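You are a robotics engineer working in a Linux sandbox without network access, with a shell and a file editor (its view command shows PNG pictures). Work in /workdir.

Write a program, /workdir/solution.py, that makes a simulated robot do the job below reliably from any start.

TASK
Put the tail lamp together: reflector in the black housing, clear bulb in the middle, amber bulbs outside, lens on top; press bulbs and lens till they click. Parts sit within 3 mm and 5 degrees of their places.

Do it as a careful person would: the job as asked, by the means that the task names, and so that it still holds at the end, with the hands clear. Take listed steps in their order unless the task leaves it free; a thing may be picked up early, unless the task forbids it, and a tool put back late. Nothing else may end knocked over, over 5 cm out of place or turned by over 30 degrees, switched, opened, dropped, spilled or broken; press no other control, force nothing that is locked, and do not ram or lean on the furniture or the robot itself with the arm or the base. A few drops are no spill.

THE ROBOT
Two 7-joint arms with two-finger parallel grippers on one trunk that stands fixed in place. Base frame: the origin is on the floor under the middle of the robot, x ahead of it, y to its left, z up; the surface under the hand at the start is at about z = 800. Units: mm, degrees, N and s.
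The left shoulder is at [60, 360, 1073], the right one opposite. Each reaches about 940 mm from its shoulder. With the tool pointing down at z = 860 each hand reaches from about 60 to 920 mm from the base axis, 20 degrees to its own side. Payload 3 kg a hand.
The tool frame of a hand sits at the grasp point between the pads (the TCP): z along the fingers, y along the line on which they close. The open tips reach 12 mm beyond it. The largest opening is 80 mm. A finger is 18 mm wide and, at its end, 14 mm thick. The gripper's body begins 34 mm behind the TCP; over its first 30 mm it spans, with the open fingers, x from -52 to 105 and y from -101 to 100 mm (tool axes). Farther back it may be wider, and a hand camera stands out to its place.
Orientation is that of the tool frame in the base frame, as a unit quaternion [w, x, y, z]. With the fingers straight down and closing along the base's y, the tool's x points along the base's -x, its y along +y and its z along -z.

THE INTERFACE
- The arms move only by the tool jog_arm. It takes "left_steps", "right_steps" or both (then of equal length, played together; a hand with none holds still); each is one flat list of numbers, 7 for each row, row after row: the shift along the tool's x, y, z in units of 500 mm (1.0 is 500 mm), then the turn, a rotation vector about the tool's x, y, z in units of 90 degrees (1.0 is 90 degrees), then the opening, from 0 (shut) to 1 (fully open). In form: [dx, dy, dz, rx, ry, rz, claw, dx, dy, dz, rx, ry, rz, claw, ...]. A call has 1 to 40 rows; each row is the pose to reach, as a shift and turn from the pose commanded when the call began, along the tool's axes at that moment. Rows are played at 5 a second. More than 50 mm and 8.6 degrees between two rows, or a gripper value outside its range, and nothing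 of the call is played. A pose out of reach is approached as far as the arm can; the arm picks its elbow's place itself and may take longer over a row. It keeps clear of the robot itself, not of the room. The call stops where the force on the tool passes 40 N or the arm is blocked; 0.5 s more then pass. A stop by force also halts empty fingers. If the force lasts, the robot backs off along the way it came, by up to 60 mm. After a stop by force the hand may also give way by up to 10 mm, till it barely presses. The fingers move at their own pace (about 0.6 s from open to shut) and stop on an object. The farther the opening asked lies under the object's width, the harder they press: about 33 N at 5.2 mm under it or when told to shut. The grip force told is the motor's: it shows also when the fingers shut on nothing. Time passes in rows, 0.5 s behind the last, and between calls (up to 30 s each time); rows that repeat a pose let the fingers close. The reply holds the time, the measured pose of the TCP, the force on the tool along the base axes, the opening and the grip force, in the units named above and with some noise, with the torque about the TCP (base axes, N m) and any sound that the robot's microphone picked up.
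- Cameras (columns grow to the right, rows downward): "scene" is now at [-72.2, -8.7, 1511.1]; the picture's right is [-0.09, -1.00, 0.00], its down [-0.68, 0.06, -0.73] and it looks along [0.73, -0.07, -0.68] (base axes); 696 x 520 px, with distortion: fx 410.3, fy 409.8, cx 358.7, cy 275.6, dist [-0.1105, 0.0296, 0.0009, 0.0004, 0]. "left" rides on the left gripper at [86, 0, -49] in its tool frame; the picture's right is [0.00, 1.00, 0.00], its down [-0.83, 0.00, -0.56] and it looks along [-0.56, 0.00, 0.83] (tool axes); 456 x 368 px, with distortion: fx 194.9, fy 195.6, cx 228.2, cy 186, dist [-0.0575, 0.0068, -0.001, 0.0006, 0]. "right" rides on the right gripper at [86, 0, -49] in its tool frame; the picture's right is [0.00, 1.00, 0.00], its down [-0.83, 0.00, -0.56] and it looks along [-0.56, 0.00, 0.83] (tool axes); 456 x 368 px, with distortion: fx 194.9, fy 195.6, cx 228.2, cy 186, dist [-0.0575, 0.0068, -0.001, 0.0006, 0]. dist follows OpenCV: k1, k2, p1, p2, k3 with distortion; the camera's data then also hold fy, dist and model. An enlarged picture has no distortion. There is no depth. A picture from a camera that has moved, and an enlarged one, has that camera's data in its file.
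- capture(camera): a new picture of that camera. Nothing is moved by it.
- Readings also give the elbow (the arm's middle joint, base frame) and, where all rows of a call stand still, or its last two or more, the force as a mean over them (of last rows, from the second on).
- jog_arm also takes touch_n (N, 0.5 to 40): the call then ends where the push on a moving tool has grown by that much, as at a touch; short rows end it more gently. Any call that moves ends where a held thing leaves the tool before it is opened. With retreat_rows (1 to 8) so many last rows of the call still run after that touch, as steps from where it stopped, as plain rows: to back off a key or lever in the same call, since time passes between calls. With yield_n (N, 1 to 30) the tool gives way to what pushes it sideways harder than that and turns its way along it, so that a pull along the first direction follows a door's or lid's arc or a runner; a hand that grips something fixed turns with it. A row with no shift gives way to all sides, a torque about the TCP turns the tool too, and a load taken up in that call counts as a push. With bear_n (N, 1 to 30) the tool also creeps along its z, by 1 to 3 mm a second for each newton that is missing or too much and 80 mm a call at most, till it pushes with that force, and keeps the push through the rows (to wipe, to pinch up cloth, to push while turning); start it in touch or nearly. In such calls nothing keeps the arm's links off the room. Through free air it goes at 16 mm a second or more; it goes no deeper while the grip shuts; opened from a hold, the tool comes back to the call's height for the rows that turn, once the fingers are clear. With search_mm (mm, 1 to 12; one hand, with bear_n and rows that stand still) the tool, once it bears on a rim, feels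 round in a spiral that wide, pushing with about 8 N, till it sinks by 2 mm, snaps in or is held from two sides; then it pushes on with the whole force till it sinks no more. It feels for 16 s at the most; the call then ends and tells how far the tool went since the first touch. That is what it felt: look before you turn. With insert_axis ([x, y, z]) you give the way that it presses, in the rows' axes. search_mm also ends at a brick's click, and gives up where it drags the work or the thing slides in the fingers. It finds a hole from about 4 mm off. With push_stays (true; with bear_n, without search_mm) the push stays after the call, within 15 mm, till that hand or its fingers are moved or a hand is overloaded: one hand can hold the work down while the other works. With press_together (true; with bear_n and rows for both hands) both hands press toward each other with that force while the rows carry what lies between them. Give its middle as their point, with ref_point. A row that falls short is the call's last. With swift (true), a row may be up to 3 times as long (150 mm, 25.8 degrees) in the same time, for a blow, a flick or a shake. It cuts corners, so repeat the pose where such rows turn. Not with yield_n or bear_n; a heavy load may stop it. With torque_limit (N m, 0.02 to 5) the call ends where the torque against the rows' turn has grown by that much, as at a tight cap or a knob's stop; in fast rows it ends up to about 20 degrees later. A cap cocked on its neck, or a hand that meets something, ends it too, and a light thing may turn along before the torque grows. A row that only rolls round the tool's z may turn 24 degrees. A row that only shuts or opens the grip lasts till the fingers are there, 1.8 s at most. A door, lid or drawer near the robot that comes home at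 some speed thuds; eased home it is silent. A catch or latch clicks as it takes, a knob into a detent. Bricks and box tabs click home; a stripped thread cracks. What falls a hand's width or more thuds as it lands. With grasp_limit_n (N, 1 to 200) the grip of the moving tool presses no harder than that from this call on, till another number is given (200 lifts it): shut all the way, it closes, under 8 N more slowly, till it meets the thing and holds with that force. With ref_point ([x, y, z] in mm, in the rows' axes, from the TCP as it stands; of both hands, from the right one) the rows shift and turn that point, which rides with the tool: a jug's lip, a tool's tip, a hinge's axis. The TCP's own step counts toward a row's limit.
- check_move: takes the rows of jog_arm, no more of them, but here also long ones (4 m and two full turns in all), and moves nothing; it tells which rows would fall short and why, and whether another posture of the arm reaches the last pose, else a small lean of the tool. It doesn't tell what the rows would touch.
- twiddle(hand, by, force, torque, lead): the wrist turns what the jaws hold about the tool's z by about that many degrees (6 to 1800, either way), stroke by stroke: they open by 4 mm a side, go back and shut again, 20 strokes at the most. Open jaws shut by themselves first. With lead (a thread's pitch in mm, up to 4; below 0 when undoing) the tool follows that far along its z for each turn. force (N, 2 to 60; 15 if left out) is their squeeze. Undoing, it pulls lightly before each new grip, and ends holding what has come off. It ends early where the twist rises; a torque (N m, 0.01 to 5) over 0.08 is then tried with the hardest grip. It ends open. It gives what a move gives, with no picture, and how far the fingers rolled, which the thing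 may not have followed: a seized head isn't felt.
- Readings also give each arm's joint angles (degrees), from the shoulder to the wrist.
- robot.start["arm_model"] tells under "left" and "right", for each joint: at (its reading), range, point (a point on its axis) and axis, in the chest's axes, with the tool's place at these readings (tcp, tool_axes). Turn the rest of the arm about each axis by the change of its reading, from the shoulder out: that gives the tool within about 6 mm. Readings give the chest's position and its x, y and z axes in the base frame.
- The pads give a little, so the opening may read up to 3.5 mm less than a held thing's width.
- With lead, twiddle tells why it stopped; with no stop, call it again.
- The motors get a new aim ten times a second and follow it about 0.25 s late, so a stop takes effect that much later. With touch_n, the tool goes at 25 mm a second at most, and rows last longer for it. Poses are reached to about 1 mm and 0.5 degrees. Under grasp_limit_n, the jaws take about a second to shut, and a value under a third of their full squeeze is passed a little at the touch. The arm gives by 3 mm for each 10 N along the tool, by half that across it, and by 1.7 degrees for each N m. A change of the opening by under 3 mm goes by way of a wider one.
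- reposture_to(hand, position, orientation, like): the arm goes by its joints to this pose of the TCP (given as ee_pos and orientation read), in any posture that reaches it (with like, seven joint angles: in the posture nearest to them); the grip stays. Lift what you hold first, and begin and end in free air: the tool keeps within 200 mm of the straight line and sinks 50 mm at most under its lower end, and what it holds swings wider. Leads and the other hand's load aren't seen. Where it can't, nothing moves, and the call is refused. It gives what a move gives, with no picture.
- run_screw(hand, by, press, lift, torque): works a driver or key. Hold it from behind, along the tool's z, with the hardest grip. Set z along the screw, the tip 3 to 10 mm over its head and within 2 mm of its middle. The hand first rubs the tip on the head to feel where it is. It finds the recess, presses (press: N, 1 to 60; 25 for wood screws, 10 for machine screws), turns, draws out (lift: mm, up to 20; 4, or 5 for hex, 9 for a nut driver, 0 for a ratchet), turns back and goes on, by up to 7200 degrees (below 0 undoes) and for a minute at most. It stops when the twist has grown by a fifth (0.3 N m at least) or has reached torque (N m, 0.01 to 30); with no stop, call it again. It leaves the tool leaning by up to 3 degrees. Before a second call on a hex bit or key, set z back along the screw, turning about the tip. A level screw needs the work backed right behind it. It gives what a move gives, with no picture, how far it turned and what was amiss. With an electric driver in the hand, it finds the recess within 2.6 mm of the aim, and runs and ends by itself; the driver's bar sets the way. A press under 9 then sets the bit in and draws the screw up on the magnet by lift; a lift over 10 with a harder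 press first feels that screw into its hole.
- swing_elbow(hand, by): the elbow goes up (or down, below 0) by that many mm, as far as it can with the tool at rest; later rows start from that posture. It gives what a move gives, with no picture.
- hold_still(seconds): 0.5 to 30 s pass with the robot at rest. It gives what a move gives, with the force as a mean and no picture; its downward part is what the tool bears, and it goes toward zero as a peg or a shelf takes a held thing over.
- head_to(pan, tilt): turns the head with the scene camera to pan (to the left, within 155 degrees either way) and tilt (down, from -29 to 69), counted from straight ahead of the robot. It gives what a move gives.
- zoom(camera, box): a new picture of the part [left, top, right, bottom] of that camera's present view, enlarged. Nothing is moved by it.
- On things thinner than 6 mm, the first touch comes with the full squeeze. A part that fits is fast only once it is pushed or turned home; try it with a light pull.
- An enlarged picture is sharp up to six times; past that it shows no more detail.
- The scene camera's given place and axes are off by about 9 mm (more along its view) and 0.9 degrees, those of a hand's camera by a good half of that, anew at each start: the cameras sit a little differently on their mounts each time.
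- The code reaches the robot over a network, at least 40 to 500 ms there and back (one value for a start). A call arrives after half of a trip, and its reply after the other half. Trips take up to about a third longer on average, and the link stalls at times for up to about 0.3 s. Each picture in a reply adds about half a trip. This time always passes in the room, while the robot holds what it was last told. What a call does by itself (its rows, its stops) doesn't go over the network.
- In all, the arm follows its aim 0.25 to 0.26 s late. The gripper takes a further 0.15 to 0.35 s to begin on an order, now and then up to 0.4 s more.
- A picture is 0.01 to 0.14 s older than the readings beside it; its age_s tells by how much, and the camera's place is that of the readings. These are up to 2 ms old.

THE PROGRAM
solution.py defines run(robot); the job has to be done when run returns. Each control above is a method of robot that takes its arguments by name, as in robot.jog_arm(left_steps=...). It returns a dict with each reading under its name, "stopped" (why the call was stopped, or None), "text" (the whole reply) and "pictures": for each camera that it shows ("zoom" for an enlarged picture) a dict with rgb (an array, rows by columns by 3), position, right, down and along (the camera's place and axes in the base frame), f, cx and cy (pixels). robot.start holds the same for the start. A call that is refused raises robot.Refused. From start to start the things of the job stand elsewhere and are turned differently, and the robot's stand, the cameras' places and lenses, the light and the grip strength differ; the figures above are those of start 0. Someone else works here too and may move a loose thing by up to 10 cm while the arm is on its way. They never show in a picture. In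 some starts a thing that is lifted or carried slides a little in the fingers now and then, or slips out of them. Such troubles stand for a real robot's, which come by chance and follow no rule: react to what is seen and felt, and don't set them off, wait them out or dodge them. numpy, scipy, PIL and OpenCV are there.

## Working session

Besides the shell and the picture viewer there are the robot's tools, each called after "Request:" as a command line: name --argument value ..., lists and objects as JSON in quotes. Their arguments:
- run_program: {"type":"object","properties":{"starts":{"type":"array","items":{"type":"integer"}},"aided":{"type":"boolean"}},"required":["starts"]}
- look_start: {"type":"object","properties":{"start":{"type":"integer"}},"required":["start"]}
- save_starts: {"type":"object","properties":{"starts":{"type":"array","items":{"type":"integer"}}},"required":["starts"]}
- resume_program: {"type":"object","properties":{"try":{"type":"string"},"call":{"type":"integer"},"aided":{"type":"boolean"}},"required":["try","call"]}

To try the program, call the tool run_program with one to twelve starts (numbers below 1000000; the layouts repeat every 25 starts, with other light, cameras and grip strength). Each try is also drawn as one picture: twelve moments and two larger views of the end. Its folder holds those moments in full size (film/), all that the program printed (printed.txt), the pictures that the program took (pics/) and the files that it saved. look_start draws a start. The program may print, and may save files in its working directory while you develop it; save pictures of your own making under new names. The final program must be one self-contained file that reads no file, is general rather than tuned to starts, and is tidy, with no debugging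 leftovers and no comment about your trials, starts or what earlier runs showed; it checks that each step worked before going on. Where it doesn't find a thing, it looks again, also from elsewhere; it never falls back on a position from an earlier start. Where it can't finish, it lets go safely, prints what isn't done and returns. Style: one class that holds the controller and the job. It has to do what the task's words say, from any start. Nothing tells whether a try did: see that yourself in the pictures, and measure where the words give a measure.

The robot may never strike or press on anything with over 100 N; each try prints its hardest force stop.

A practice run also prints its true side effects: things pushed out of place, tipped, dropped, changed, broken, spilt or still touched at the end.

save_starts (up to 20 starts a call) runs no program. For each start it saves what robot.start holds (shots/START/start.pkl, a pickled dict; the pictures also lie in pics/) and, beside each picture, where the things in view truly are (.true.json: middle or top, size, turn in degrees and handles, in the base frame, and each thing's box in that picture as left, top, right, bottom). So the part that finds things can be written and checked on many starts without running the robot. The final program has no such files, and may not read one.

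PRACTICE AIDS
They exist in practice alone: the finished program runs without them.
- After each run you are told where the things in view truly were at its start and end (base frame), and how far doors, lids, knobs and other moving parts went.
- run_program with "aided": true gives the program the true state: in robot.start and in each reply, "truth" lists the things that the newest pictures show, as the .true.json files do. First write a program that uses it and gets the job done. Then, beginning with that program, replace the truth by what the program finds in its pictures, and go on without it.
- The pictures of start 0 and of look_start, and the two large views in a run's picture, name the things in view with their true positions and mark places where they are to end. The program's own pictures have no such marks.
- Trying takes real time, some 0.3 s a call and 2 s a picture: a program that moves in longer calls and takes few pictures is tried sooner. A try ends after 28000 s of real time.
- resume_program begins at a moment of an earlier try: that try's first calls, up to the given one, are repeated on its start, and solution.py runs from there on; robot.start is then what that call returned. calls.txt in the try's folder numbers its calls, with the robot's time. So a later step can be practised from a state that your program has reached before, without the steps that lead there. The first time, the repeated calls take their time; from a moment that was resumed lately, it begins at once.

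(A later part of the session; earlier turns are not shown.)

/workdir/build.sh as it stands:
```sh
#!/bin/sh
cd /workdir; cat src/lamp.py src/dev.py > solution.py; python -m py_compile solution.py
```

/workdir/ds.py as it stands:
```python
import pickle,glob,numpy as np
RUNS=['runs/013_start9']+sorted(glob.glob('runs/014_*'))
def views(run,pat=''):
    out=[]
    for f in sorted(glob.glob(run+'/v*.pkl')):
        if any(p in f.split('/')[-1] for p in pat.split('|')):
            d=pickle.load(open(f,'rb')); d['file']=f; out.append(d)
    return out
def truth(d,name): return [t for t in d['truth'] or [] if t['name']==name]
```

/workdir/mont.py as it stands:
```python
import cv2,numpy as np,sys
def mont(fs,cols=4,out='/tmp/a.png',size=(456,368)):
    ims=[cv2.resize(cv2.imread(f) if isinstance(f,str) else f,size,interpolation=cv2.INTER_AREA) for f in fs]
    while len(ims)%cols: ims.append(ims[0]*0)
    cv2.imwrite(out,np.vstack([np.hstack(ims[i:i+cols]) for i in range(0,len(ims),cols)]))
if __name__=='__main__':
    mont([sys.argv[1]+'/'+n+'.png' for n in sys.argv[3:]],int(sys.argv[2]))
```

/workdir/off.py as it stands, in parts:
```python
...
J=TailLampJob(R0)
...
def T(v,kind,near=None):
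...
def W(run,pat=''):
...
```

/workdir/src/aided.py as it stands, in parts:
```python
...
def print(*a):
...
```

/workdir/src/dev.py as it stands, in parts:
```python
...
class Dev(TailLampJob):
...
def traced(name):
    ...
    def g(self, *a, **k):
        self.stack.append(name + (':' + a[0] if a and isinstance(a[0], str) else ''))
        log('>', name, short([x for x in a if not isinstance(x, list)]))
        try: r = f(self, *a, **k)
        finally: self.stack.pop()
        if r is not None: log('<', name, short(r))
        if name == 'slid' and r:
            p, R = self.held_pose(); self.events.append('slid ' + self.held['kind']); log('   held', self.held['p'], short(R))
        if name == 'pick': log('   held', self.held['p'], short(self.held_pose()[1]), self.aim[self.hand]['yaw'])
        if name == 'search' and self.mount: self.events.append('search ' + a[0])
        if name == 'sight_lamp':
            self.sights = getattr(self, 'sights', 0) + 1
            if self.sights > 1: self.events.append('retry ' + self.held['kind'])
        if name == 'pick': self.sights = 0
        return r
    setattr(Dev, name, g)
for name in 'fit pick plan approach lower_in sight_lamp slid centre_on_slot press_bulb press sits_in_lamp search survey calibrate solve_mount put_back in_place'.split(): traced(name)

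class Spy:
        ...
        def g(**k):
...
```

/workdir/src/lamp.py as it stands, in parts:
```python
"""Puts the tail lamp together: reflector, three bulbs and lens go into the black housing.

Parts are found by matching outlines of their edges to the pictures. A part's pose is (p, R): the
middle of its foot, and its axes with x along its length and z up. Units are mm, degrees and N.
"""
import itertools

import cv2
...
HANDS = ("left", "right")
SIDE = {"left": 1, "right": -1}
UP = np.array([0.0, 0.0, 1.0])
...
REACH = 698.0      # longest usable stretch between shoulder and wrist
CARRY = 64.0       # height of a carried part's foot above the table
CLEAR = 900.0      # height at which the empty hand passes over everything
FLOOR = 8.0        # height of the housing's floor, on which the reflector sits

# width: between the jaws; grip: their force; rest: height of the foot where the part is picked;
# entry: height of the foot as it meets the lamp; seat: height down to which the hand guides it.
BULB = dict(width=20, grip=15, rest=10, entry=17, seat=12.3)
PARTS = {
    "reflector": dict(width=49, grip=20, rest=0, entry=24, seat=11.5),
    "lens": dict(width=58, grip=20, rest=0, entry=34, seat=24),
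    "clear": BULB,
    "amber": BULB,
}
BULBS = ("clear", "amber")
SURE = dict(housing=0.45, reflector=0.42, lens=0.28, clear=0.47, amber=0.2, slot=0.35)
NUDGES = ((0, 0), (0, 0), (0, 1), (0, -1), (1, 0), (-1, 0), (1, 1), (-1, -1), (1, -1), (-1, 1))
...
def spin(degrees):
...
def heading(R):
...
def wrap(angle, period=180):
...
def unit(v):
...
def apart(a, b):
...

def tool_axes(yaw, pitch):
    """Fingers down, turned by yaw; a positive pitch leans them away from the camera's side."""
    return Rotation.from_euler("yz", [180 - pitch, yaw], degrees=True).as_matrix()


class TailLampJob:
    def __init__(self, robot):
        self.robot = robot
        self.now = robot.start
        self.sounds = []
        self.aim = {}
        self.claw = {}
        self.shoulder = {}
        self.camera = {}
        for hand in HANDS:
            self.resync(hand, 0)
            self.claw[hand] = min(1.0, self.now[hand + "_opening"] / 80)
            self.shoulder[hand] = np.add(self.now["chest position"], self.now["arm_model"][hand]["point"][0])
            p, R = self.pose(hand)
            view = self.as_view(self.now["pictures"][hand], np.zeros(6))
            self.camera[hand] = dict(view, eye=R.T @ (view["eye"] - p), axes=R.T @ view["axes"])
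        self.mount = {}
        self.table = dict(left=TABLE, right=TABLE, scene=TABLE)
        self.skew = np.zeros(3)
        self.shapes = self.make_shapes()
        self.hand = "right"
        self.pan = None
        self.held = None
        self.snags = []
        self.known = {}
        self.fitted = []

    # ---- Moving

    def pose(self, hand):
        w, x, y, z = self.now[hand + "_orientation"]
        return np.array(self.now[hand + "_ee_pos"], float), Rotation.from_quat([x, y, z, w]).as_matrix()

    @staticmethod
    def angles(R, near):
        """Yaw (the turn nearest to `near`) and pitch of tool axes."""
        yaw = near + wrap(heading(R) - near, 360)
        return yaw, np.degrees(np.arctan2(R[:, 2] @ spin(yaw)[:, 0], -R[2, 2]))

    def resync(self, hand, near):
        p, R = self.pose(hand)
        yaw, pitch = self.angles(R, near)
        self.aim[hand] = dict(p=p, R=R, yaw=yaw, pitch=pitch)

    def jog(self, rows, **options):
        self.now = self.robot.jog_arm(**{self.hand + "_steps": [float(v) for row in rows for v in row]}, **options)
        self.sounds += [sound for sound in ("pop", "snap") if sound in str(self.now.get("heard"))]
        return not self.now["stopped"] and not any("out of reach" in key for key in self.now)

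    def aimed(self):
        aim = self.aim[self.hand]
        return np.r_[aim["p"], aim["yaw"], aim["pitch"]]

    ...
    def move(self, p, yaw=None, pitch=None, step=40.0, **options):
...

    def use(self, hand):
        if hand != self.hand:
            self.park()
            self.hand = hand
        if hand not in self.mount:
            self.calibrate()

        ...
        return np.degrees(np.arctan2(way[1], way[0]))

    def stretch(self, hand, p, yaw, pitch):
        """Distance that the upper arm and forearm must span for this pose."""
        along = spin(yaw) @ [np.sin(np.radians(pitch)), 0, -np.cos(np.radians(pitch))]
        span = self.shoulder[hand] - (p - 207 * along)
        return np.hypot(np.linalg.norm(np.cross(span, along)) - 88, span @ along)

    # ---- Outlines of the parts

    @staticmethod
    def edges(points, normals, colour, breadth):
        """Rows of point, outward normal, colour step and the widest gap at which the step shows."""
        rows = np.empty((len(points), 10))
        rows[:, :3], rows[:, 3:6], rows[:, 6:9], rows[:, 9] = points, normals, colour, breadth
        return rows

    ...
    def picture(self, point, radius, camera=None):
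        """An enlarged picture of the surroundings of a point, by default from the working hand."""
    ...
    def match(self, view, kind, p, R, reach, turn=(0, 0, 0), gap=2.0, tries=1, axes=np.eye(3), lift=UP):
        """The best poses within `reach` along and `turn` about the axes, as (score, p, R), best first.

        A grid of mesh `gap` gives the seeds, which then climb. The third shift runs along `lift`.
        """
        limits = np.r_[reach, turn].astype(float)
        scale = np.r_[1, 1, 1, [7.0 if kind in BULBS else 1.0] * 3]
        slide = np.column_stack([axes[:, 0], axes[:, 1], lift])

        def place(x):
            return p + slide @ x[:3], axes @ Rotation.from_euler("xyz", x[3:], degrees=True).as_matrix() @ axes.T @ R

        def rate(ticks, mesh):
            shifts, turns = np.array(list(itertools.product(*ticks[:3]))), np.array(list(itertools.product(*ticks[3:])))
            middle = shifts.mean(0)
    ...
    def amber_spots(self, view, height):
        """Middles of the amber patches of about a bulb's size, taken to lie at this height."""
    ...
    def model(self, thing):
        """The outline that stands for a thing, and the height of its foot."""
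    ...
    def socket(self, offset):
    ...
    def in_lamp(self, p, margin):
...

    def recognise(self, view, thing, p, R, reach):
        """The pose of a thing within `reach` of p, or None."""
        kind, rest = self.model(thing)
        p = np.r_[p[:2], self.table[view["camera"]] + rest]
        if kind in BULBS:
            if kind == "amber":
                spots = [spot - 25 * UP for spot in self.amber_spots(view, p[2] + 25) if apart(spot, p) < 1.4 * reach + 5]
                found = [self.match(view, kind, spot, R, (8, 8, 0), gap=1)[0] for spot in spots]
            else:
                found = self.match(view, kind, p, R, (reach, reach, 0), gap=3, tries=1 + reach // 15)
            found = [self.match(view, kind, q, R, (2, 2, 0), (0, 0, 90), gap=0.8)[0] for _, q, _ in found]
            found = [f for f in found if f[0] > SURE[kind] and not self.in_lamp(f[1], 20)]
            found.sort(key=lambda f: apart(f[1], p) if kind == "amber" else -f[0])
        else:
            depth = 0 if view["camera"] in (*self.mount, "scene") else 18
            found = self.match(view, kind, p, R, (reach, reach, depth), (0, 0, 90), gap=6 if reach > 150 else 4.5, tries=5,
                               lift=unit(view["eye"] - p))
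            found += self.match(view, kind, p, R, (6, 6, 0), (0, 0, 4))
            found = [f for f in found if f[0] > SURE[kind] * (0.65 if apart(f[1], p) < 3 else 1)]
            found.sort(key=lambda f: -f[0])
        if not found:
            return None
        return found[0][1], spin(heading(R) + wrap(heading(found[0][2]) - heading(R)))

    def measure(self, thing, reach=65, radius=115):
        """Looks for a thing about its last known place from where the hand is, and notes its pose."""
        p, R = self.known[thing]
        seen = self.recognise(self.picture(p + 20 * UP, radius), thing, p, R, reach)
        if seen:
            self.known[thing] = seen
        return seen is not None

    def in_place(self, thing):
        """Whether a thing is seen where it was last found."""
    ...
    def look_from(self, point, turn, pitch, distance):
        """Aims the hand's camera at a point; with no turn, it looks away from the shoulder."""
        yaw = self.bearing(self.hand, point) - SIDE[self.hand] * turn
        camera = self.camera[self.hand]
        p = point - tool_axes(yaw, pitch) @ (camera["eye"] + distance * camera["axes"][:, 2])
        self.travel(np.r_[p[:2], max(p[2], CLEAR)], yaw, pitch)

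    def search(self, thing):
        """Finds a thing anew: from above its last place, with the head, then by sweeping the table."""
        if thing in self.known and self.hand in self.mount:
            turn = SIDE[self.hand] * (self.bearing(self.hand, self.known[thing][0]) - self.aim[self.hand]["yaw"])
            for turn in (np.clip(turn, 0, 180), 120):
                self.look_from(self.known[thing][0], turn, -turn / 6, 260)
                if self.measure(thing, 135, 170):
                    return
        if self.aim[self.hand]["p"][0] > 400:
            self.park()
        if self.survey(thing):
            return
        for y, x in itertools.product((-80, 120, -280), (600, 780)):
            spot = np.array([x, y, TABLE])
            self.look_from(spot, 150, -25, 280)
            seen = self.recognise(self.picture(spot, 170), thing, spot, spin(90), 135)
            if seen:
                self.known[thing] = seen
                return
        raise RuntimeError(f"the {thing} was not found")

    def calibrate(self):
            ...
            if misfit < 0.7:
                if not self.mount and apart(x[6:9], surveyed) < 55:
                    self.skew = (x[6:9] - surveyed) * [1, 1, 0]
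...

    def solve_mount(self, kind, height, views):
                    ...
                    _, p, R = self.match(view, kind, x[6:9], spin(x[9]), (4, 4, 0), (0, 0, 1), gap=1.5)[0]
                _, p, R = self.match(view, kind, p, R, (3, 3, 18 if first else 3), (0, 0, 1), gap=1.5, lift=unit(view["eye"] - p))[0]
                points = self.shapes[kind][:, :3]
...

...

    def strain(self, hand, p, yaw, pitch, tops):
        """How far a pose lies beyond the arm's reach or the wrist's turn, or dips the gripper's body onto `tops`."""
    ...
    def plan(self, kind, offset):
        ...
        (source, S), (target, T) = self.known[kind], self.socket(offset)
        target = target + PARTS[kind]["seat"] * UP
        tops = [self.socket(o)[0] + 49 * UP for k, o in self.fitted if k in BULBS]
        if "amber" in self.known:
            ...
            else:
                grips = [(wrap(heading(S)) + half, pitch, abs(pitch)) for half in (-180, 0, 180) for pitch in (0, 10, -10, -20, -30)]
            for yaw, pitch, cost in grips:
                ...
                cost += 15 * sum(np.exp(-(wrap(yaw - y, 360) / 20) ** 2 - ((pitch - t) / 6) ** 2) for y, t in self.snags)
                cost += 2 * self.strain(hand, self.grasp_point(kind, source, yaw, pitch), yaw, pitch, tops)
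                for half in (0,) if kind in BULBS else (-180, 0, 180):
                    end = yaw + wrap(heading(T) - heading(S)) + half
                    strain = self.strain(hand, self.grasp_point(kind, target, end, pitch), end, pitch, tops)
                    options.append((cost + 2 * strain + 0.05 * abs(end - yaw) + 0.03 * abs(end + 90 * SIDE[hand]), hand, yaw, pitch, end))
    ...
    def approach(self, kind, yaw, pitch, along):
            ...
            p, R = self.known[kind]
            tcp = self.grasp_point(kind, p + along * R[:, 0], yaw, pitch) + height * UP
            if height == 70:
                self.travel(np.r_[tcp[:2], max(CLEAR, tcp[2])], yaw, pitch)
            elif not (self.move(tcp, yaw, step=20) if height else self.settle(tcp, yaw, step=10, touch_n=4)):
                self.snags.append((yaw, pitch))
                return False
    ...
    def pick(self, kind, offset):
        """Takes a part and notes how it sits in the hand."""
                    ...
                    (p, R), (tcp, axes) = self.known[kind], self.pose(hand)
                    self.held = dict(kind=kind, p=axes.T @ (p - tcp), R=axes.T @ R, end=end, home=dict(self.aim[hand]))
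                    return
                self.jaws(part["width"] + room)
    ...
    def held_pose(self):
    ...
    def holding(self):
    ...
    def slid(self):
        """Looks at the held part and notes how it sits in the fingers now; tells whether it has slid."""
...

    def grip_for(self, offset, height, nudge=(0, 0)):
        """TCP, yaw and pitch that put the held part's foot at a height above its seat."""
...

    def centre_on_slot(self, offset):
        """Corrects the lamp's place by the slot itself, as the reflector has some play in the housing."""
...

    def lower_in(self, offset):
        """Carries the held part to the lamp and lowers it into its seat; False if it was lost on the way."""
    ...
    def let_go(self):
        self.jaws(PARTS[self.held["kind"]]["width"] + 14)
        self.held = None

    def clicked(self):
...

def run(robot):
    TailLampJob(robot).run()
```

```bash
cd /workdir && for r in 201 212 213; do echo == $r; grep -n -B9 -A14 "left the tool" runs/018_start$r/log.txt | grep -v "(6, 6, 0)" | cut -c1-260; done | head -150
```

```text
== 201
404-    271.7 r {'grasp_limit_n': 20} [586.0, -256.7, 825.2] F [0.3, 0.5, 0.2] M [0.04, 0.03, 0.0] op 58.0 17.7 q47 129.8 -97.9   
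405-    pic 58 fit:lens_pick:lens
406-      match lens (10, 10, 0) (0.41 [ 586.59 -257.    799.82] yaw102.2) tilt0.0 []
408-   held [ 0.49 -0.51 25.38] yaw102.2 102.0
409-> lower_in (0)
410-    274.1 r  [586.6, -258.2, 889.9] F [-0.2, -0.1, -0.4] M [0.03, 0.01, 0.03] op 57.7 18.3 q47 130.1 -95.2   
411-> sight_lamp (0)
412-    275.1 r  [586.8, -256.9, 900.1] F [0.6, -0.1, 0.1] M [0.03, 0.01, 0.02] op 57.7 18.2 q47 129.9 -94.7   
413:    277.4 r  [575.7, -213.2, 928.5] F [-0.1, -0.1, 0.5] M [-0.02, -0.01, -0.01] op 27.6 0.2 q47 129.5 -71.2 stopped in row 4 (right hand): the held thing left the tool; the commanded pose is now the measured one  
414-< lower_in False
415-    278.9 r  [575.7, -213.2, 928.4] F [-0.1, -0.1, 0.4] M [0.04, 0.01, 0.0] op 72.1 0.0 q47 129.5 -71.2   
416-> search (lens)
417-    280.4 r  [583.4, -281.6, 973.7] F [-0.2, -0.1, 0.4] M [0.0, -0.01, -0.03] op 72.1 0.1 q47 126.4 -65.4   
418-    pic 59 fit:lens_search:lens
419-      match lens (135, 135, 0) (0.60 [ 580.4  -224.91  799.82] yaw80.1) tilt0.0 [0.2, 0.17]
421-> pick (lens 0)
422-> plan (lens 0)
423-< plan (right 80.09 0 84.71)
424-    284.0 r  [583.3, -280.9, 973.7] F [-0.6, 0.6, -0.6] M [0.0, 0.01, 0.0] op 74.3 0.0 q47 126.2 -64.9   
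425-> approach (lens 80.09 0 0)
426-    285.5 r  [578.7, -225.5, 901.0] F [0.0, 0.2, 0.1] M [-0.03, 0.02, -0.01] op 74.3 0.1 q47 129.9 -68.4   
427-    pic 60 pick:lens_approach:lens
== 212
79-    85.8 r {'grasp_limit_n': 20} [646.3, 31.6, 825.8] F [-1.1, -0.7, 0.9] M [-0.02, -0.01, -0.02] op 48.6 16.8 q47 88.6 -51.9   
80-    pic 16 fit:reflector_pick:reflector
81-      match reflector (10, 10, 0) (0.59 [645.86  31.93 799.68] yaw83.8) tilt0.0 [0.02]
83-   held [-0.24  0.51 26.12] yaw83.8 84.11249999999998
84-> lower_in (0)
85-    88.9 r  [646.0, 32.2, 888.5] F [-1.1, 0.2, -0.6] M [0.0, -0.02, 0.01] op 48.6 17.0 q47 88.9 -51.5   
86-> sight_lamp (0)
87-    90.3 r  [645.7, 30.7, 899.3] F [0.2, -0.6, -0.3] M [0.0, -0.01, -0.03] op 44.8 0.1 q47 89.0 -51.5   
88:    91.6 r  [645.9, 30.2, 899.4] F [-0.2, -0.5, 0.1] M [0.04, 0.02, 0.01] op 21.2 0.1 q47 88.9 -51.6 stopped in row 1 (right hand): the held thing left the tool; the commanded pose is now the measured one  
89-< lower_in False
90-    93.6 r  [645.7, 30.5, 899.1] F [-0.5, -0.1, 0.2] M [-0.02, -0.01, 0.02] op 63.0 0.0 q47 88.9 -51.6   
91-> search (reflector)
92-    95.3 r  [640.7, -1.0, 973.4] F [-0.8, -1.0, 0.4] M [0.01, -0.01, 0.02] op 63.0 0.1 q47 87.0 -49.5   
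93-    pic 17 fit:reflector_search:reflector
94-      match reflector (135, 135, 0) (0.71 [622.09  33.53 799.68] yaw86.7) tilt0.0 [0.47, 0.46]
96-> pick (reflector 0)
97-> plan (reflector 0)
98-< plan (right 86.69 0 72.09)
99-    99.5 r  [640.7, -1.0, 973.1] F [0.2, 0.7, -1.1] M [0.02, 0.03, 0.0] op 64.9 0.1 q47 87.0 -49.5   
100-> approach (reflector 86.69 0 0)
101-    101.2 r  [619.9, 34.4, 898.1] F [-0.6, -0.4, 0.3] M [0.01, 0.04, -0.04] op 64.9 0.0 q47 94.9 -51.8   
102-    pic 18 pick:reflector_approach:reflector
--
115-< approach True
116-    114.3 r {'grasp_limit_n': 20} [622.0, 33.8, 825.7] F [-0.1, -0.3, 0.7] M [-0.06, 0.03, 0.0] op 48.5 17.0 q47 94.0 -52.3   
117-    pic 21 fit:reflector_pick:reflector
118-      match reflector (10, 10, 0) (0.58 [621.51  33.6  799.68] yaw86.4) tilt0.0 [0.05, 0.04]
120-   held [ 0.12  0.52 26.02] yaw86.4 86.615625
121-> lower_in (0)
122-    117.3 r  [621.9, 33.1, 890.3] F [0.3, 0.0, 0.3] M [-0.03, -0.01, 0.05] op 44.4 0.1 q47 94.2 -52.3   
123-> sight_lamp (0)
124:    118.5 r  [621.8, 33.1, 890.0] F [-1.4, -0.3, 0.0] M [0.02, 0.0, 0.0] op 28.4 0.1 q47 94.3 -52.2 stopped in row 1 (right hand): the held thing left the tool; the commanded pose is now the measured one  
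125-< lower_in False
126-    120.3 r  [622.0, 33.1, 890.0] F [0.0, -0.5, 0.4] M [-0.04, 0.02, 0.01] op 62.4 0.0 q47 94.2 -52.2   
127-    121.7 r  [622.0, 33.0, 899.7] F [0.0, -0.3, -0.5] M [0.03, 0.0, -0.03] op 62.4 0.1 q47 94.2 -52.2   
128-> search (reflector)
129-    123.3 r  [620.1, -0.0, 974.7] F [0.1, -0.1, -0.4] M [-0.01, -0.03, 0.02] op 62.4 0.0 q47 91.8 -50.0   
130-    pic 22 fit:reflector_search:reflector
131-      match reflector (135, 135, 0) (0.70 [630.68  29.69 799.68] yaw86.0) tilt0.0 [0.48, 0.34]
133-> pick (reflector 0)
134-> plan (reflector 0)
135-< plan (right 86.02 0 72.09)
136-    127.5 r  [620.8, -1.0, 974.5] F [-0.2, -0.1, -0.3] M [-0.02, -0.01, 0.0] op 64.6 0.0 q47 91.7 -50.1   
137-> approach (reflector 86.02 0 0)
138-    129.2 r  [631.0, 26.6, 899.8] F [0.6, -0.8, -0.6] M [0.03, 0.01, 0.0] op 64.6 0.0 q47 93.1 -52.0   
--
329-    pic 48 lower_in_sight_lamp
330-      match housing (135, 135, 0) (0.69 [ 727.65 -151.    799.68] yaw72.2) tilt0.0 [0.4, 0.39]
332-> slid ()
333-    pic 49 lower_in_slid
334-      match reflector (1, 2, 0) (0.47 [ 605.53 -113.29  905.02] yaw72.1) tilt0.2 []
335-      match reflector (12, 2, 10) (0.51 [ 605.35 -113.43  904.82] yaw72.2) tilt0.5 []
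336-< slid False
337-    307.1 r  [724.9, -150.4, 898.7] F [-0.3, -0.7, 0.1] M [0.0, -0.02, 0.02] op 48.3 17.0 q47 92.8 -59.1   
338:    309.9 r {'touch_n': 4} [727.2, -150.2, 868.4] F [0.6, 0.3, 0.7] M [-0.01, -0.02, 0.03] op 36.6 0.1 q47 92.4 -60.3 stopped in row 4 (right hand): the held thing left the tool; the commanded pose is now the measured one  
339-    311.8 r  [727.0, -150.0, 900.7] F [-0.2, 0.9, 0.3] M [0.02, -0.05, -0.03] op 0.0 34.3 q47 92.3 -59.8   
340-< lower_in False
341-    313.6 r  [726.8, -150.2, 900.4] F [-0.2, 0.3, -1.0] M [0.01, -0.03, -0.01] op 63.0 0.1 q47 92.4 -59.8   
342-> search (reflector)
343-    316.0 r  [618.9, -8.4, 970.4] F [0.2, 0.5, -0.1] M [-0.01, -0.03, 0.0] op 63.0 0.0 q47 93.7 -38.2   
344-    pic 50 fit:reflector_search:reflector
345-      match reflector (135, 135, 0) (0.20 [615.8  147.95 799.68] yaw-0.8) tilt0.0 [0.17, 0.11]
347-    321.5 r  [629.2, 30.8, 975.6] F [-0.3, 0.9, -0.1] M [0.0, 0.0, 0.02] op 63.0 0.1 q47 99.6 -100.4   
348-    pic 51 fit:reflector_search:reflector
349-      match reflector (135, 135, 0) (0.19 [691.63 157.83 799.68] yaw-1.2) tilt0.0 [0.17, 0.16]
351-    328.8 r  [379.8, -398.4, 1090.7] F [0.2, -0.1, -0.9] M [-0.02, 0.01, 0.01] op 63.0 0.2 q47 154.1 0.8   
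352-> survey (reflector)
== 213
255-    pic 38 lower_in_sight_lamp
256-      match housing (135, 135, 0) (0.68 [ 763.12 -143.81  799.09] yaw87.8) tilt0.0 [0.41, 0.39]
258-> slid ()
259-    pic 39 lower_in_slid
260-      match reflector (1, 2, 0) (0.37 [ 637.46 -138.14  903.65] yaw88.0) tilt0.3 []
261-      match reflector (12, 2, 10) (0.52 [ 637.72 -136.17  903.68] yaw88.1) tilt2.3 []
262-< slid True
263-   held [-2.91  0.56 35.21] yaw88.1
264:    200.2 r  [693.3, -137.4, 920.2] F [1.7, 0.4, -0.5] M [-0.05, 0.05, 0.0] op 30.9 0.0 q47 96.2 -59.6 stopped in row 4 (right hand): the held thing left the tool; the commanded pose is now the measured one thud 
265-< lower_in False
266-    201.6 r  [692.5, -138.1, 921.2] F [-0.5, 0.8, 0.5] M [0.03, 0.01, 0.0] op 63.0 0.0 q47 96.1 -59.8   
267-> search (reflector)
268-    203.1 r  [638.3, -65.8, 973.2] F [-0.4, -0.4, 0.4] M [0.01, -0.01, -0.01] op 63.0 0.0 q47 96.4 -50.0   
269-    pic 40 fit:reflector_search:reflector
270-      match reflector (135, 135, 0) (0.52 [ 694.09 -131.82  799.09] yaw88.5) tilt0.0 [0.3, 0.29]
272-> pick (reflector 0)
273-> plan (reflector 0)
274-< plan (right 88.49 0 87.78)
275-    206.1 r  [638.4, -66.1, 972.8] F [0.0, 0.2, 1.0] M [0.01, 0.01, -0.03] op 64.9 0.0 q47 96.3 -50.0   
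276-> approach (reflector 88.49 0 0)
277-    207.7 r  [693.9, -130.9, 901.3] F [0.4, 0.1, 0.9] M [-0.02, 0.01, 0.0] op 64.9 0.1 q47 97.5 -63.8   
278-    pic 41 pick:reflector_approach:reflector
```

```bash
cd /workdir && cp src/lamp.py src/lamp_v1.py && python - <<'EOF'
s=open('src/lamp.py').read()
def rep(a,b):
    global s
    assert s.count(a)==1,(s.count(a),a)
    s=s.replace(a,b)
def between(a,b,new):
    global s
    i=s.index(a); j=s.index(b,i)
    s=s[:i]+new+s[j:]

between('"""Puts the tail','import itertools','''"""Puts the tail lamp together: reflector, three bulbs and lens go into the black housing.

Parts are found by matching outlines of their edges to the pictures. A part's pose is (p, R): the
middle of its foot, and its axes with x along its length and z up. A hand's stance is the array
(x, y, z, yaw, pitch, roll) of its TCP. Units are mm, degrees and N.
"""
''')
between('FLOOR = 8.0','BULBS = (','''FLOOR = 8.0        # height of the housing's floor, on which the reflector sits

# width: between the jaws; grip: their force; hold: height of the TCP over the foot; tall: the part's height.
# Heights of the foot: rest, where it is picked; entry, as it meets the lamp; guided, down to which
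# the hand takes it; seat, in the finished lamp.
BULB = dict(width=20, grip=15, hold=35, tall=41, rest=10, entry=17, guided=12.3, seat=8)
PARTS = {
    "reflector": dict(width=49, grip=20, hold=24, tall=26, rest=0, entry=24, guided=13.5, seat=FLOOR),
    "lens": dict(width=58, grip=20, hold=21, tall=31, rest=0, entry=34, guided=24, seat=24),
    "clear": BULB,
    "amber": BULB,
}
''')
between('def tool_axes','class TailLampJob','''def tool_axes(yaw, pitch, roll=0):
    """Fingers down, turned by yaw; a positive pitch leans them away from the camera's side."""
    return Rotation.from_euler("yxz", [180 - pitch, roll, yaw], degrees=True).as_matrix()


def stance(p, R, near):
    """The stance of a tool at p with axes R; its yaw is the turn nearest to `near`."""
    lean, roll, yaw = Rotation.from_matrix(R).as_euler("yxz", degrees=True)
    return np.r_[p, near + wrap(yaw - near, 360), wrap(180 - lean, 360), roll]


def offset_by(start, way):
    return start + np.r_[way, 0, 0, 0]


''')
rep('''            self.resync(hand, 0)
''','''            self.aim[hand] = stance(*self.pose(hand), 0)
''')
rep('''        self.held = None
        self.snags''','''        self.held = None
        self.fallen = None
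        self.snags''')
between('''    @staticmethod
    def angles''','    def jog(','')
between('    def aimed(self)','    def use(self','''    def move(self, path, step=40.0, **options):
        """Takes the working hand to a stance, or through several; tells whether it got there."""
        hand = self.hand
        path = np.vstack([self.aim[hand], path])
        ways = np.diff(path, axis=0)
        lengths = np.maximum(np.linalg.norm(ways[:, :3], axis=1) / step, np.linalg.norm(ways[:, 3:], axis=1) / min(7.5, 1.5 * step))
        marks = np.r_[0, np.cumsum(lengths)]
        count = max(1, int(np.ceil(marks[-1])))
        stances = np.column_stack([np.interp(np.arange(1, count + 1) * marks[-1] / count, marks, column) for column in path.T])
        for leg in np.array_split(stances, (count + 21) // 22):
            start = self.aim[hand]
            back = tool_axes(*start[3:]).T
            rows = [[*(back @ (q - start)[:3] / 500), *(Rotation.from_matrix(back @ tool_axes(*q[3:])).as_rotvec(degrees=True) / 90),
                     self.claw[hand]] for q in leg]
            if not self.jog(rows + rows[-1:], **options):
                self.aim[hand] = stance(*self.pose(hand), (start[3] + leg[-1, 3]) / 2)
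                return False
            self.aim[hand] = leg[-1]
        return True

    def lift(self, height, **options):
        return self.move(offset_by(self.aim[self.hand], height * UP), **options)

    def settle(self, goal, **options):
        """Moves, then works off the error that the play in the joints leaves."""
        for _ in range(5):
            if not self.move(goal, **options):
                return False
            error = stance(*self.pose(self.hand), goal[3]) - goal
            if np.linalg.norm(error[:2]) < 0.45 and abs(error[2]) < 0.8 and abs(error[3]) < 0.3:
                break
            self.aim[self.hand] = goal + 0.6 * error
        return True

    def jaws(self, width, **options):
        self.claw[self.hand] = min(1.0, width / 80)
        self.jog([[0] * 6 + [self.claw[self.hand]]], **options)

    def rise(self, height=CLEAR):
        below = height - self.aim[self.hand][2]
        return below < 3 or self.lift(below, step=15)

    def travel(self, goal, step=40.0):
        """Goes to a stance in free air, drawing the arm in wherever it would be overstretched."""
        if not self.rise(min(CLEAR, goal[2])):
            return False
        path = np.linspace(self.aim[self.hand], goal, 25)[1:]
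        for q in path:
            inward = unit((self.shoulder[self.hand] - q[:3]) * [1, 1, 0])
            while self.stretch(self.hand, q[:3], *q[3:]) > REACH + 4:
                q[:3] += 2 * inward
        return self.move(path, step)

    def park(self):
        self.rise(CLEAR + 30)
        self.travel(np.array([380, 400 * SIDE[self.hand], 1090, 0, 0, 0]))

''')
between('    def stretch(self','    # ---- Outlines','''    def stretch(self, hand, p, *angles):
        """Distance that the upper arm and forearm must span for this stance."""
        along = tool_axes(*angles)[:, 2]
        span = self.shoulder[hand] - (p - 207 * along)
        return np.hypot(np.linalg.norm(np.cross(span, along)) - 88, span @ along)

''')
rep('''        scale = np.r_[1, 1, 1, [7.0 if kind in BULBS else 1.0] * 3]''','''        scale = np.r_[1.0, 1, 1, (7, 7, 7) if kind in BULBS else (2, 1, 1)]''')
between('    def recognise(self','    def measure(','''    def find_bulbs(self, view, kind, p, R, reach):
        """Upright bulbs of a kind that are not yet in the lamp, the likeliest first."""
        if kind == "amber":
            spots = [spot - 25 * UP for spot in self.amber_spots(view, p[2] + 25) if apart(spot, p) < 1.4 * reach + 5]
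            found = [self.match(view, kind, spot, R, (8, 8, 0), gap=1)[0] for spot in spots]
        else:
            found = self.match(view, kind, p, R, (reach, reach, 0), gap=3, tries=1 + reach // 15)
        found = [self.match(view, kind, q, R, (2, 2, 0), (0, 0, 90), gap=0.8)[0] for _, q, _ in found]
        found = [f for f in found if f[0] > SURE[kind] and not self.in_lamp(f[1], 20)]
        return sorted(found, key=lambda f: apart(f[1], p) if kind == "amber" else -f[0])

    def find_boxes(self, view, kind, p, R, reach):
        """Poses of the housing, the reflector or the lens, the likeliest first."""
        found = self.match(view, kind, p, R, (reach, reach, 0), (0, 0, 90), gap=6 if reach > 150 else 4.5, tries=5)
        if view["camera"] in self.mount:
            found += self.match(view, kind, p, R, (6, 6, 0), (0, 0, 4))
        else:
            # A camera that is not calibrated misjudges distances, and with them sizes.
            eye = view["eye"]
            depth = max(24, 0.06 * np.linalg.norm(eye - p))
            found = [self.match(view, kind, q, Q, (12, 12, depth), (0, 0, 3), gap=3, lift=unit(eye - q))[0] for _, q, Q in found]
            found = [(score, eye + (q - eye) * (p - eye)[2] / (q - eye)[2], Q) for score, q, Q in found]
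        if kind == self.fallen and view["camera"] in self.mount and max(f[0] for f in found) < SURE[kind] + 0.13:
            # What has slipped may lie askew on something else.
            span = min(reach, 60)
            askew = self.match(view, kind, p + 24 * UP, R, (span, span, 24), (36, 18, 30), gap=6, tries=4, axes=R)
            found += [(score - 0.06, q, Q) for score, q, Q in askew]
        found = [f for f in found if f[0] > SURE[kind] * (0.65 if np.linalg.norm(f[1] - p) < 3 else 1)]
        return sorted(found, key=lambda f: -f[0])

    def recognise(self, view, thing, p, R, reach):
        """The pose of a thing within `reach` of p, or None."""
        kind, rest = self.model(thing)
        find = self.find_bulbs if kind in BULBS else self.find_boxes
        found = find(view, kind, np.r_[p[:2], self.table[view["camera"]] + rest], spin(heading(R)), reach)
        if not found:
            return None
        _, q, Q = found[0]
        return q, Q if Q[:, 0] @ R[:, 0] > 0 else Q @ spin(180)

''')
rep('''        self.travel(np.r_[p[:2], max(p[2], CLEAR)], yaw, pitch)''','''        self.travel(np.r_[p[:2], max(p[2], CLEAR), yaw, pitch, 0])''')
rep('''- self.aim[self.hand]["yaw"])
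            for turn''','''- self.aim[self.hand][3])
            for turn''')
rep('''self.aim[self.hand]["p"][0] > 400''','''self.aim[self.hand][0] > 400''')
rep('surveyed) < 55','surveyed) < 75')
rep('(3, 3, 18 if first else 3)','(3, 3, 24 if first else 3)')
between('''    @staticmethod
    def grasp_point''','    def strain(','''    @staticmethod
    def grasp_point(kind, p, R, yaw, pitch):
        """Where the TCP takes a part: so high that the fingertips stay above the lamp while it is guided in."""
        tips = p + (PARTS[kind]["hold"] - 12 + 9 * abs(np.sin(np.radians(pitch)))) * R[:, 2]
        return tips - 12 * tool_axes(yaw, pitch)[:, 2]

''')
rep('PARTS[kind]["seat"] * UP\n        tops','PARTS[kind]["guided"] * UP\n        tops')
rep('for pitch in (0, 10, -10, -20, -30)]','for pitch in (0, 10, -10, -20)]')
rep('self.grasp_point(kind, source, yaw, pitch)','self.grasp_point(kind, source, S, yaw, pitch)')
rep('self.grasp_point(kind, target, end, pitch)','self.grasp_point(kind, target, T, end, pitch)')
rep('''            tcp = self.grasp_point(kind, p + along * R[:, 0], yaw, pitch) + height * UP
            if height == 70:
                self.travel(np.r_[tcp[:2], max(CLEAR, tcp[2])], yaw, pitch)
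            elif not (self.move(tcp, yaw, step=20) if height else self.settle(tcp, yaw, step=10, touch_n=4)):
''','''            goal = np.r_[self.grasp_point(kind, p + along * R[:, 0], R, yaw, pitch) + height * UP, yaw, pitch, 0]
            if height == 70:
                self.travel(np.r_[goal[:2], max(CLEAR, goal[2]), goal[3:]])
            elif not (self.move(goal, step=20) if height else self.settle(goal, step=10, touch_n=4)):
''')
rep('''end=end, home=dict(self.aim[hand]))
''','''end=end, home=self.aim[hand])
                    self.fallen = None
''')
between('    def grip_for(','    def centre_on_slot','''    def stance_for(self, offset, height, nudge=(0, 0)):
        """The stance that puts the held part's foot at a height over its place in the lamp."""
        p, R = self.socket(offset)
        end = self.held["end"]
        options = [stance(p + R @ np.r_[nudge, height] - axes @ self.held["p"], axes, end)
                   for axes in (R @ self.held["R"].T, spin(180) @ R @ self.held["R"].T)]
        return min(options, key=lambda option: abs(option[3] - end))

    def sight_lamp(self, offset):
        """Measures the lamp past the held part until two looks agree."""
        bulb = self.held["kind"] in BULBS
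        for attempt in range(8):
            before = self.known["lamp"][0]
            over = self.stance_for(offset, CARRY)
            ahead, aside, _ = spin(over[3]).T
            aside = aside * np.sign(aside @ (self.shoulder[self.hand] - over[:3]))
            wide = attempt in (3, 6)
            self.travel(offset_by(over, 150 * UP + 120 * aside if wide else 15 * ahead if bulb else 125 * aside + 40 * UP), step=25)
            if not self.holding():
                return
            if not self.measure("lamp", 135, 115 if attempt < 3 else 200):
                if attempt == 6:
                    self.search("lamp")
            elif apart(before, self.known["lamp"][0]) < 6 and not wide:
                return
        raise RuntimeError("the lamp was not found")

''')
between('    def lower_in(','def run(robot)','''    def corner_first(self):
        """Dips one corner of the reflector into the housing, nests it in the housing's corner and levels out."""
        p, R = self.socket(0)
        level = self.stance_for(0, 0)
        corner = p + R @ [75.5, 24.5, 0]
        rim = PARTS["reflector"]["entry"]
        path = []
        for tilt, push, height in ((1, -2.5, 8), (1, -2.5, -4.5), (1, 2, -4.5), (0, 3, -4.5)):
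            turn = Rotation.from_rotvec(R @ [-9 * tilt, 3 * tilt, 0], degrees=True).as_matrix()
            tcp = corner + turn @ (level[:3] - corner) + R @ [push, push, rim + height]
            path.append(stance(tcp, turn @ tool_axes(*level[3:]), level[3]))
        return self.move(path[0], step=3, touch_n=4) and self.move(path[1:], step=1.2, touch_n=5)

    def lower_in(self, offset):
        """Carries the held part to the lamp and guides it into its place; tells whether that worked."""
        kind = self.held["kind"]
        part = PARTS[kind]
        for attempt, nudge in enumerate(NUDGES if kind in BULBS else NUDGES[:2]):
            self.sight_lamp(offset)
            if not self.holding():
                return False
            if kind in BULBS:
                self.centre_on_slot(offset)
            if attempt or kind in BULBS:
                self.slid()
            if (self.move(self.stance_for(offset, CARRY), step=25)
                    and self.move(self.stance_for(offset, part["entry"] + 10), step=10, touch_n=4)
                    and self.holding() and (kind not in BULBS or self.in_place("lamp"))):
                self.slid()
                if (self.corner_first() if kind == "reflector" else
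                        self.settle(self.stance_for(offset, part["entry"] + 2.5, nudge), step=5, touch_n=4)):
                    self.lift(self.stance_for(offset, part["guided"])[2] - self.aim[self.hand][2], step=1.5, touch_n=4)
                    if self.holding() and self.held_pose()[0][2] < self.table[self.hand] + part["guided"] + 2.5:
                        return True
            if not self.holding():
                break
        return False

    def put_back(self):
        """Lowers the held part to where it was taken."""
        home = self.held["home"]
        self.travel(offset_by(home, CARRY * UP), step=25)
        self.move(offset_by(home, 20 * UP), step=10, touch_n=4)
        self.settle(home, step=3, touch_n=3)

    def let_go(self):
        kind = self.held["kind"]
        p, R = self.held_pose()
        self.known[kind] = p, spin(heading(R))
        self.jaws(PARTS[kind]["width"] + 14)
        self.held = None
        self.fallen = kind

    def clicked(self):
        return self.sounds[-1:] == ["snap"]

    def press(self):
        """Pushes down in small steps until the click."""
        for _ in range(8):
            if self.clicked() or self.now[self.hand + "_wrist_force"][2] > 22:
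                break
            self.lift(-1.5, step=0.75)

    def sits_in_lamp(self, kind, offset):
        """Looks whether a part stands upright in its place in the lamp."""
        p, R = self.socket(offset)
        yaw, pitch = self.aim[self.hand][3:5]
        seat = PARTS[kind]["seat"]
        if kind in BULBS:
            self.travel(np.r_[self.grasp_point(kind, p + 40 * UP, R, yaw, pitch), yaw, pitch, 0], step=15)
            self.measure("lamp", 10)
            p, R = self.socket(offset)
            score, q, Q = self.match(self.picture(p + 30 * UP, 40), kind, p + (seat + 2) * UP, R, (3, 3, 3), gap=1, axes=R)[0]
            return self.clicked() or score > SURE[kind] * 0.65
        self.travel(np.r_[p + 125 * UP, yaw + wrap(heading(R) - yaw), pitch, 0], step=20)
        score, q, Q = self.match(self.picture(p + 30 * UP, 110), kind, p + seat * UP, R, (8, 8, 8), (6, 6, 4), axes=R)[0]
        if score < SURE[kind] or abs(q[2] - p[2] - seat) > 3 or Q[2, 2] < np.cos(np.radians(3)):
            return False
        self.known["lamp"] = q, spin(heading(Q))
        return True

    def press_home(self, kind, offset):
        """Presses a bulb or the lens down with the shut fingertips; tells whether it has clicked."""
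        for _ in range(3):
            if self.clicked():
                break
            self.jaws(0)
            angles = self.aim[self.hand][3:]
            top = self.socket(offset)[0] + (PARTS[kind]["seat"] + PARTS[kind]["tall"]) * UP
            self.settle(np.r_[top - 3 * UP - 22 * tool_axes(*angles)[:, 2], angles], step=10, touch_n=4)
            if not self.lift(-10, step=1.5, touch_n=3):
                self.press()
            self.lift(20, step=15)
        return self.clicked()

    def fit(self, kind, offset):
        """Brings one part into the lamp and checks that it sits there."""
        for _ in range(8):
            self.pick(kind, offset)
            self.sounds = []
            if self.lower_in(offset):
                if kind == "lens":
                    self.press()
            elif self.holding():
                self.put_back()
            self.let_go()
            near = apart(self.known[kind][0], self.socket(offset)[0]) < 40
            if near and self.sits_in_lamp(kind, offset) and (kind == "reflector" or self.press_home(kind, offset)):
                self.fitted.append((kind, offset))
                self.fallen = None
                return
            self.search(kind)
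        raise RuntimeError(f"the {kind} part does not stay in the lamp")

    def run(self):
        steps = (("reflector", 0), ("clear", 0), ("amber", -50), ("amber", 50), ("lens", 0))
        try:
            for self.hand in HANDS:
                self.park()
            for thing in ("lamp", "reflector", "amber", "clear", "lens"):
                self.search(thing)
            self.use("right")
            for kind, offset in steps:
                self.fit(kind, offset)
        except (RuntimeError, self.robot.Refused) as trouble:
            print(f"Stopped: {trouble}. Not fitted:", ", ".join(kind for kind, _ in steps[len(self.fitted):]))
            if self.held:
                if self.holding():
                    self.put_back()
                self.let_go()
        else:
            print("The tail lamp is together.")
        self.park()


''')
rep('''        self.known[kind] = p, spin(heading(R))
        self.jaws''','''        self.known[kind] = p, spin(heading(R))
        self.jaws''')
open('src/lamp.py','w').write(s)
d=open('src/dev.py').read()
d=d.replace("self.aim[self.hand]['yaw']","self.aim[self.hand][3]").replace("press_bulb press","press_home corner_first press")
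open('src/dev.py','w').write(d)
EOF
./build.sh; grep -n 'aim\[[a-z.]*\]\["\|self.shift\|grip_for\|angles(' src/lamp.py
```

```text
(no output)
```

```bash
cd /workdir && python - <<'EOF'
s=open('src/lamp.py').read()
def rep(a,b):
    global s
    assert s.count(a)==1,(s.count(a),a)
    s=s.replace(a,b)
rep('''        kind = self.held["kind"]
        p, R = self.held_pose()
        self.known[kind] = p, spin(heading(R))
        self.jaws(PARTS[kind]["width"] + 14)
        self.held = None
        self.fallen = kind
''','''        self.jaws(PARTS[self.held["kind"]]["width"] + 14)
        self.held = None
''')
rep('''            self.let_go()
            near = apart(self.known[kind][0], self.socket(offset)[0]) < 40
''','''            p, R = self.held_pose()
            self.let_go()
            near = apart(p, self.socket(offset)[0]) < 40
''')
rep('''                self.fitted.append((kind, offset))
                self.fallen = None
                return
''','''                self.fitted.append((kind, offset))
                return
            self.fallen, self.known[kind] = kind, (p, spin(heading(R)))
''')
rep('''        return self.move(path, step)

''','''        arrived = self.move(path, step)
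        self.aim[self.hand] = stance(*self.pose(self.hand), self.aim[self.hand][3])
        return arrived

''')
rep('return self.move(path[0], step=3, touch_n=4) and','return self.settle(path[0], step=3, touch_n=4) and')
rep('''                    if self.holding() and self.held_pose()[0][2] < self.table[self.hand] + part["guided"] + 2.5:
''','''                    height = self.held_pose()[0][2] - self.table[self.hand]
                    if self.holding() and (self.clicked() or height < (part["entry"] + part["guided"]) / 2):
''')
open('src/lamp.py','w').write(s)
EOF
./build.sh
cat > t9.py <<'EOF'
from off import *
for run in sorted(glob.glob('runs/01[78]_*')):
  run=run[5:]; out=[]; t=time.time()
  for d in W(run,'_survey:')[:6]:
    kind=d['tag'].split(':')[-1]; kind='housing' if kind=='lamp' else kind
    if kind in BULBS or int(d['file'].split('/')[-1][1:4])>6: continue
    v=d['view']; tr=T(d,kind)
    c=v['eye']+v['axes'][:,2]*(800-v['eye'][2])/v['axes'][2,2]
    S=dict(SURE); SURE.update({kind:0.01})
    f=J.find_boxes(v,kind,np.array([680,-60,800.]),spin(90),330); SURE.update(S)
    other=[g[0] for g in f if apart(g[1],f[0][1])>12]
    out.append(f"{kind[:4]} {f[0][0]:.2f}/{max(other+[0]):.2f} {(f[0][1]-tr[0])[:2].round() if tr else None}")
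  print(run,' | '.join(out),round(time.time()-t))
EOF
python t9.py
```

```text
017_start0 hous 0.63/0.36 [14. 18.] | refl 0.68/0.46 [11. 16.] | lens 0.57/0.16 [16. 16.] 13
017_start102 hous 0.63/0.36 [-22.  17.] | refl 0.64/0.46 [-18.  12.] | lens 0.45/0.17 [-17.  20.] 11
017_start103 hous 0.63/0.37 [-29.   6.] | refl 0.64/0.25 [-31.   3.] | lens 0.57/0.09 [-25.   6.] 13
017_start108 hous 0.58/0.37 [-12.   6.] | refl 0.72/0.13 [-11.   4.] | lens 0.45/0.14 [-10.   6.] 11
018_start201 hous 0.66/0.20 [  7. -13.] | refl 0.69/0.31 [  9. -10.] | lens 0.54/0.17 [  6. -12.] 13
018_start204 hous 0.64/0.37 [-7. -6.] | refl 0.67/0.18 [-10.  -5.] | lens 0.47/0.11 [-4. -8.] 12
018_start206 hous 0.63/0.42 [28.  2.] | refl 0.65/0.17 [18.  3.] | lens 0.56/0.12 [27. -0.] 12
018_start207 hous 0.63/0.36 [ 1. 12.] | refl 0.71/0.17 [ 1. 11.] | lens 0.58/0.20 [ 0. 11.] 11
018_start209 hous 0.66/0.35 [-1. -0.] | refl 0.66/0.45 [-2. -0.] | lens 0.50/0.18 [-3.  1.] 10
018_start210 hous 0.64/0.17 [-17.  -6.] | refl 0.67/0.22 [-16.  -5.] | lens 0.55/0.11 [-16.  -7.] 11
018_start211 hous 0.65/0.39 [-4. -3.] | refl 0.65/0.16 [-4. -5.] | lens 0.54/0.27 [-2. -4.] 12
018_start212 hous 0.62/0.18 [15.  3.] | refl 0.59/0.15 [16.  5.] | lens 0.57/0.22 [13.  3.] 12
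018_start213 hous 0.62/0.34 [-30.  -4.] | refl 0.64/0.15 [-25.  -5.] | lens 0.61/0.20 [-36.   3.] 11
018_start214 hous 0.63/0.25 [-43.  -6.] | refl 0.66/0.16 [-37.  -9.] | refl 0.67/0.17 [-32. -14.] | refl 0.53/0.13 [-38.  -4.] 14
018_start215 hous 0.62/0.20 [-2. -6.] | refl 0.72/0.21 [-3. -5.] | lens 0.52/0.21 [-3. -6.] 12
018_start216 hous 0.66/0.21 [-7. 23.] | refl 0.70/0.49 [-6. 22.] | lens 0.60/0.11 [-7. 24.] 13
```

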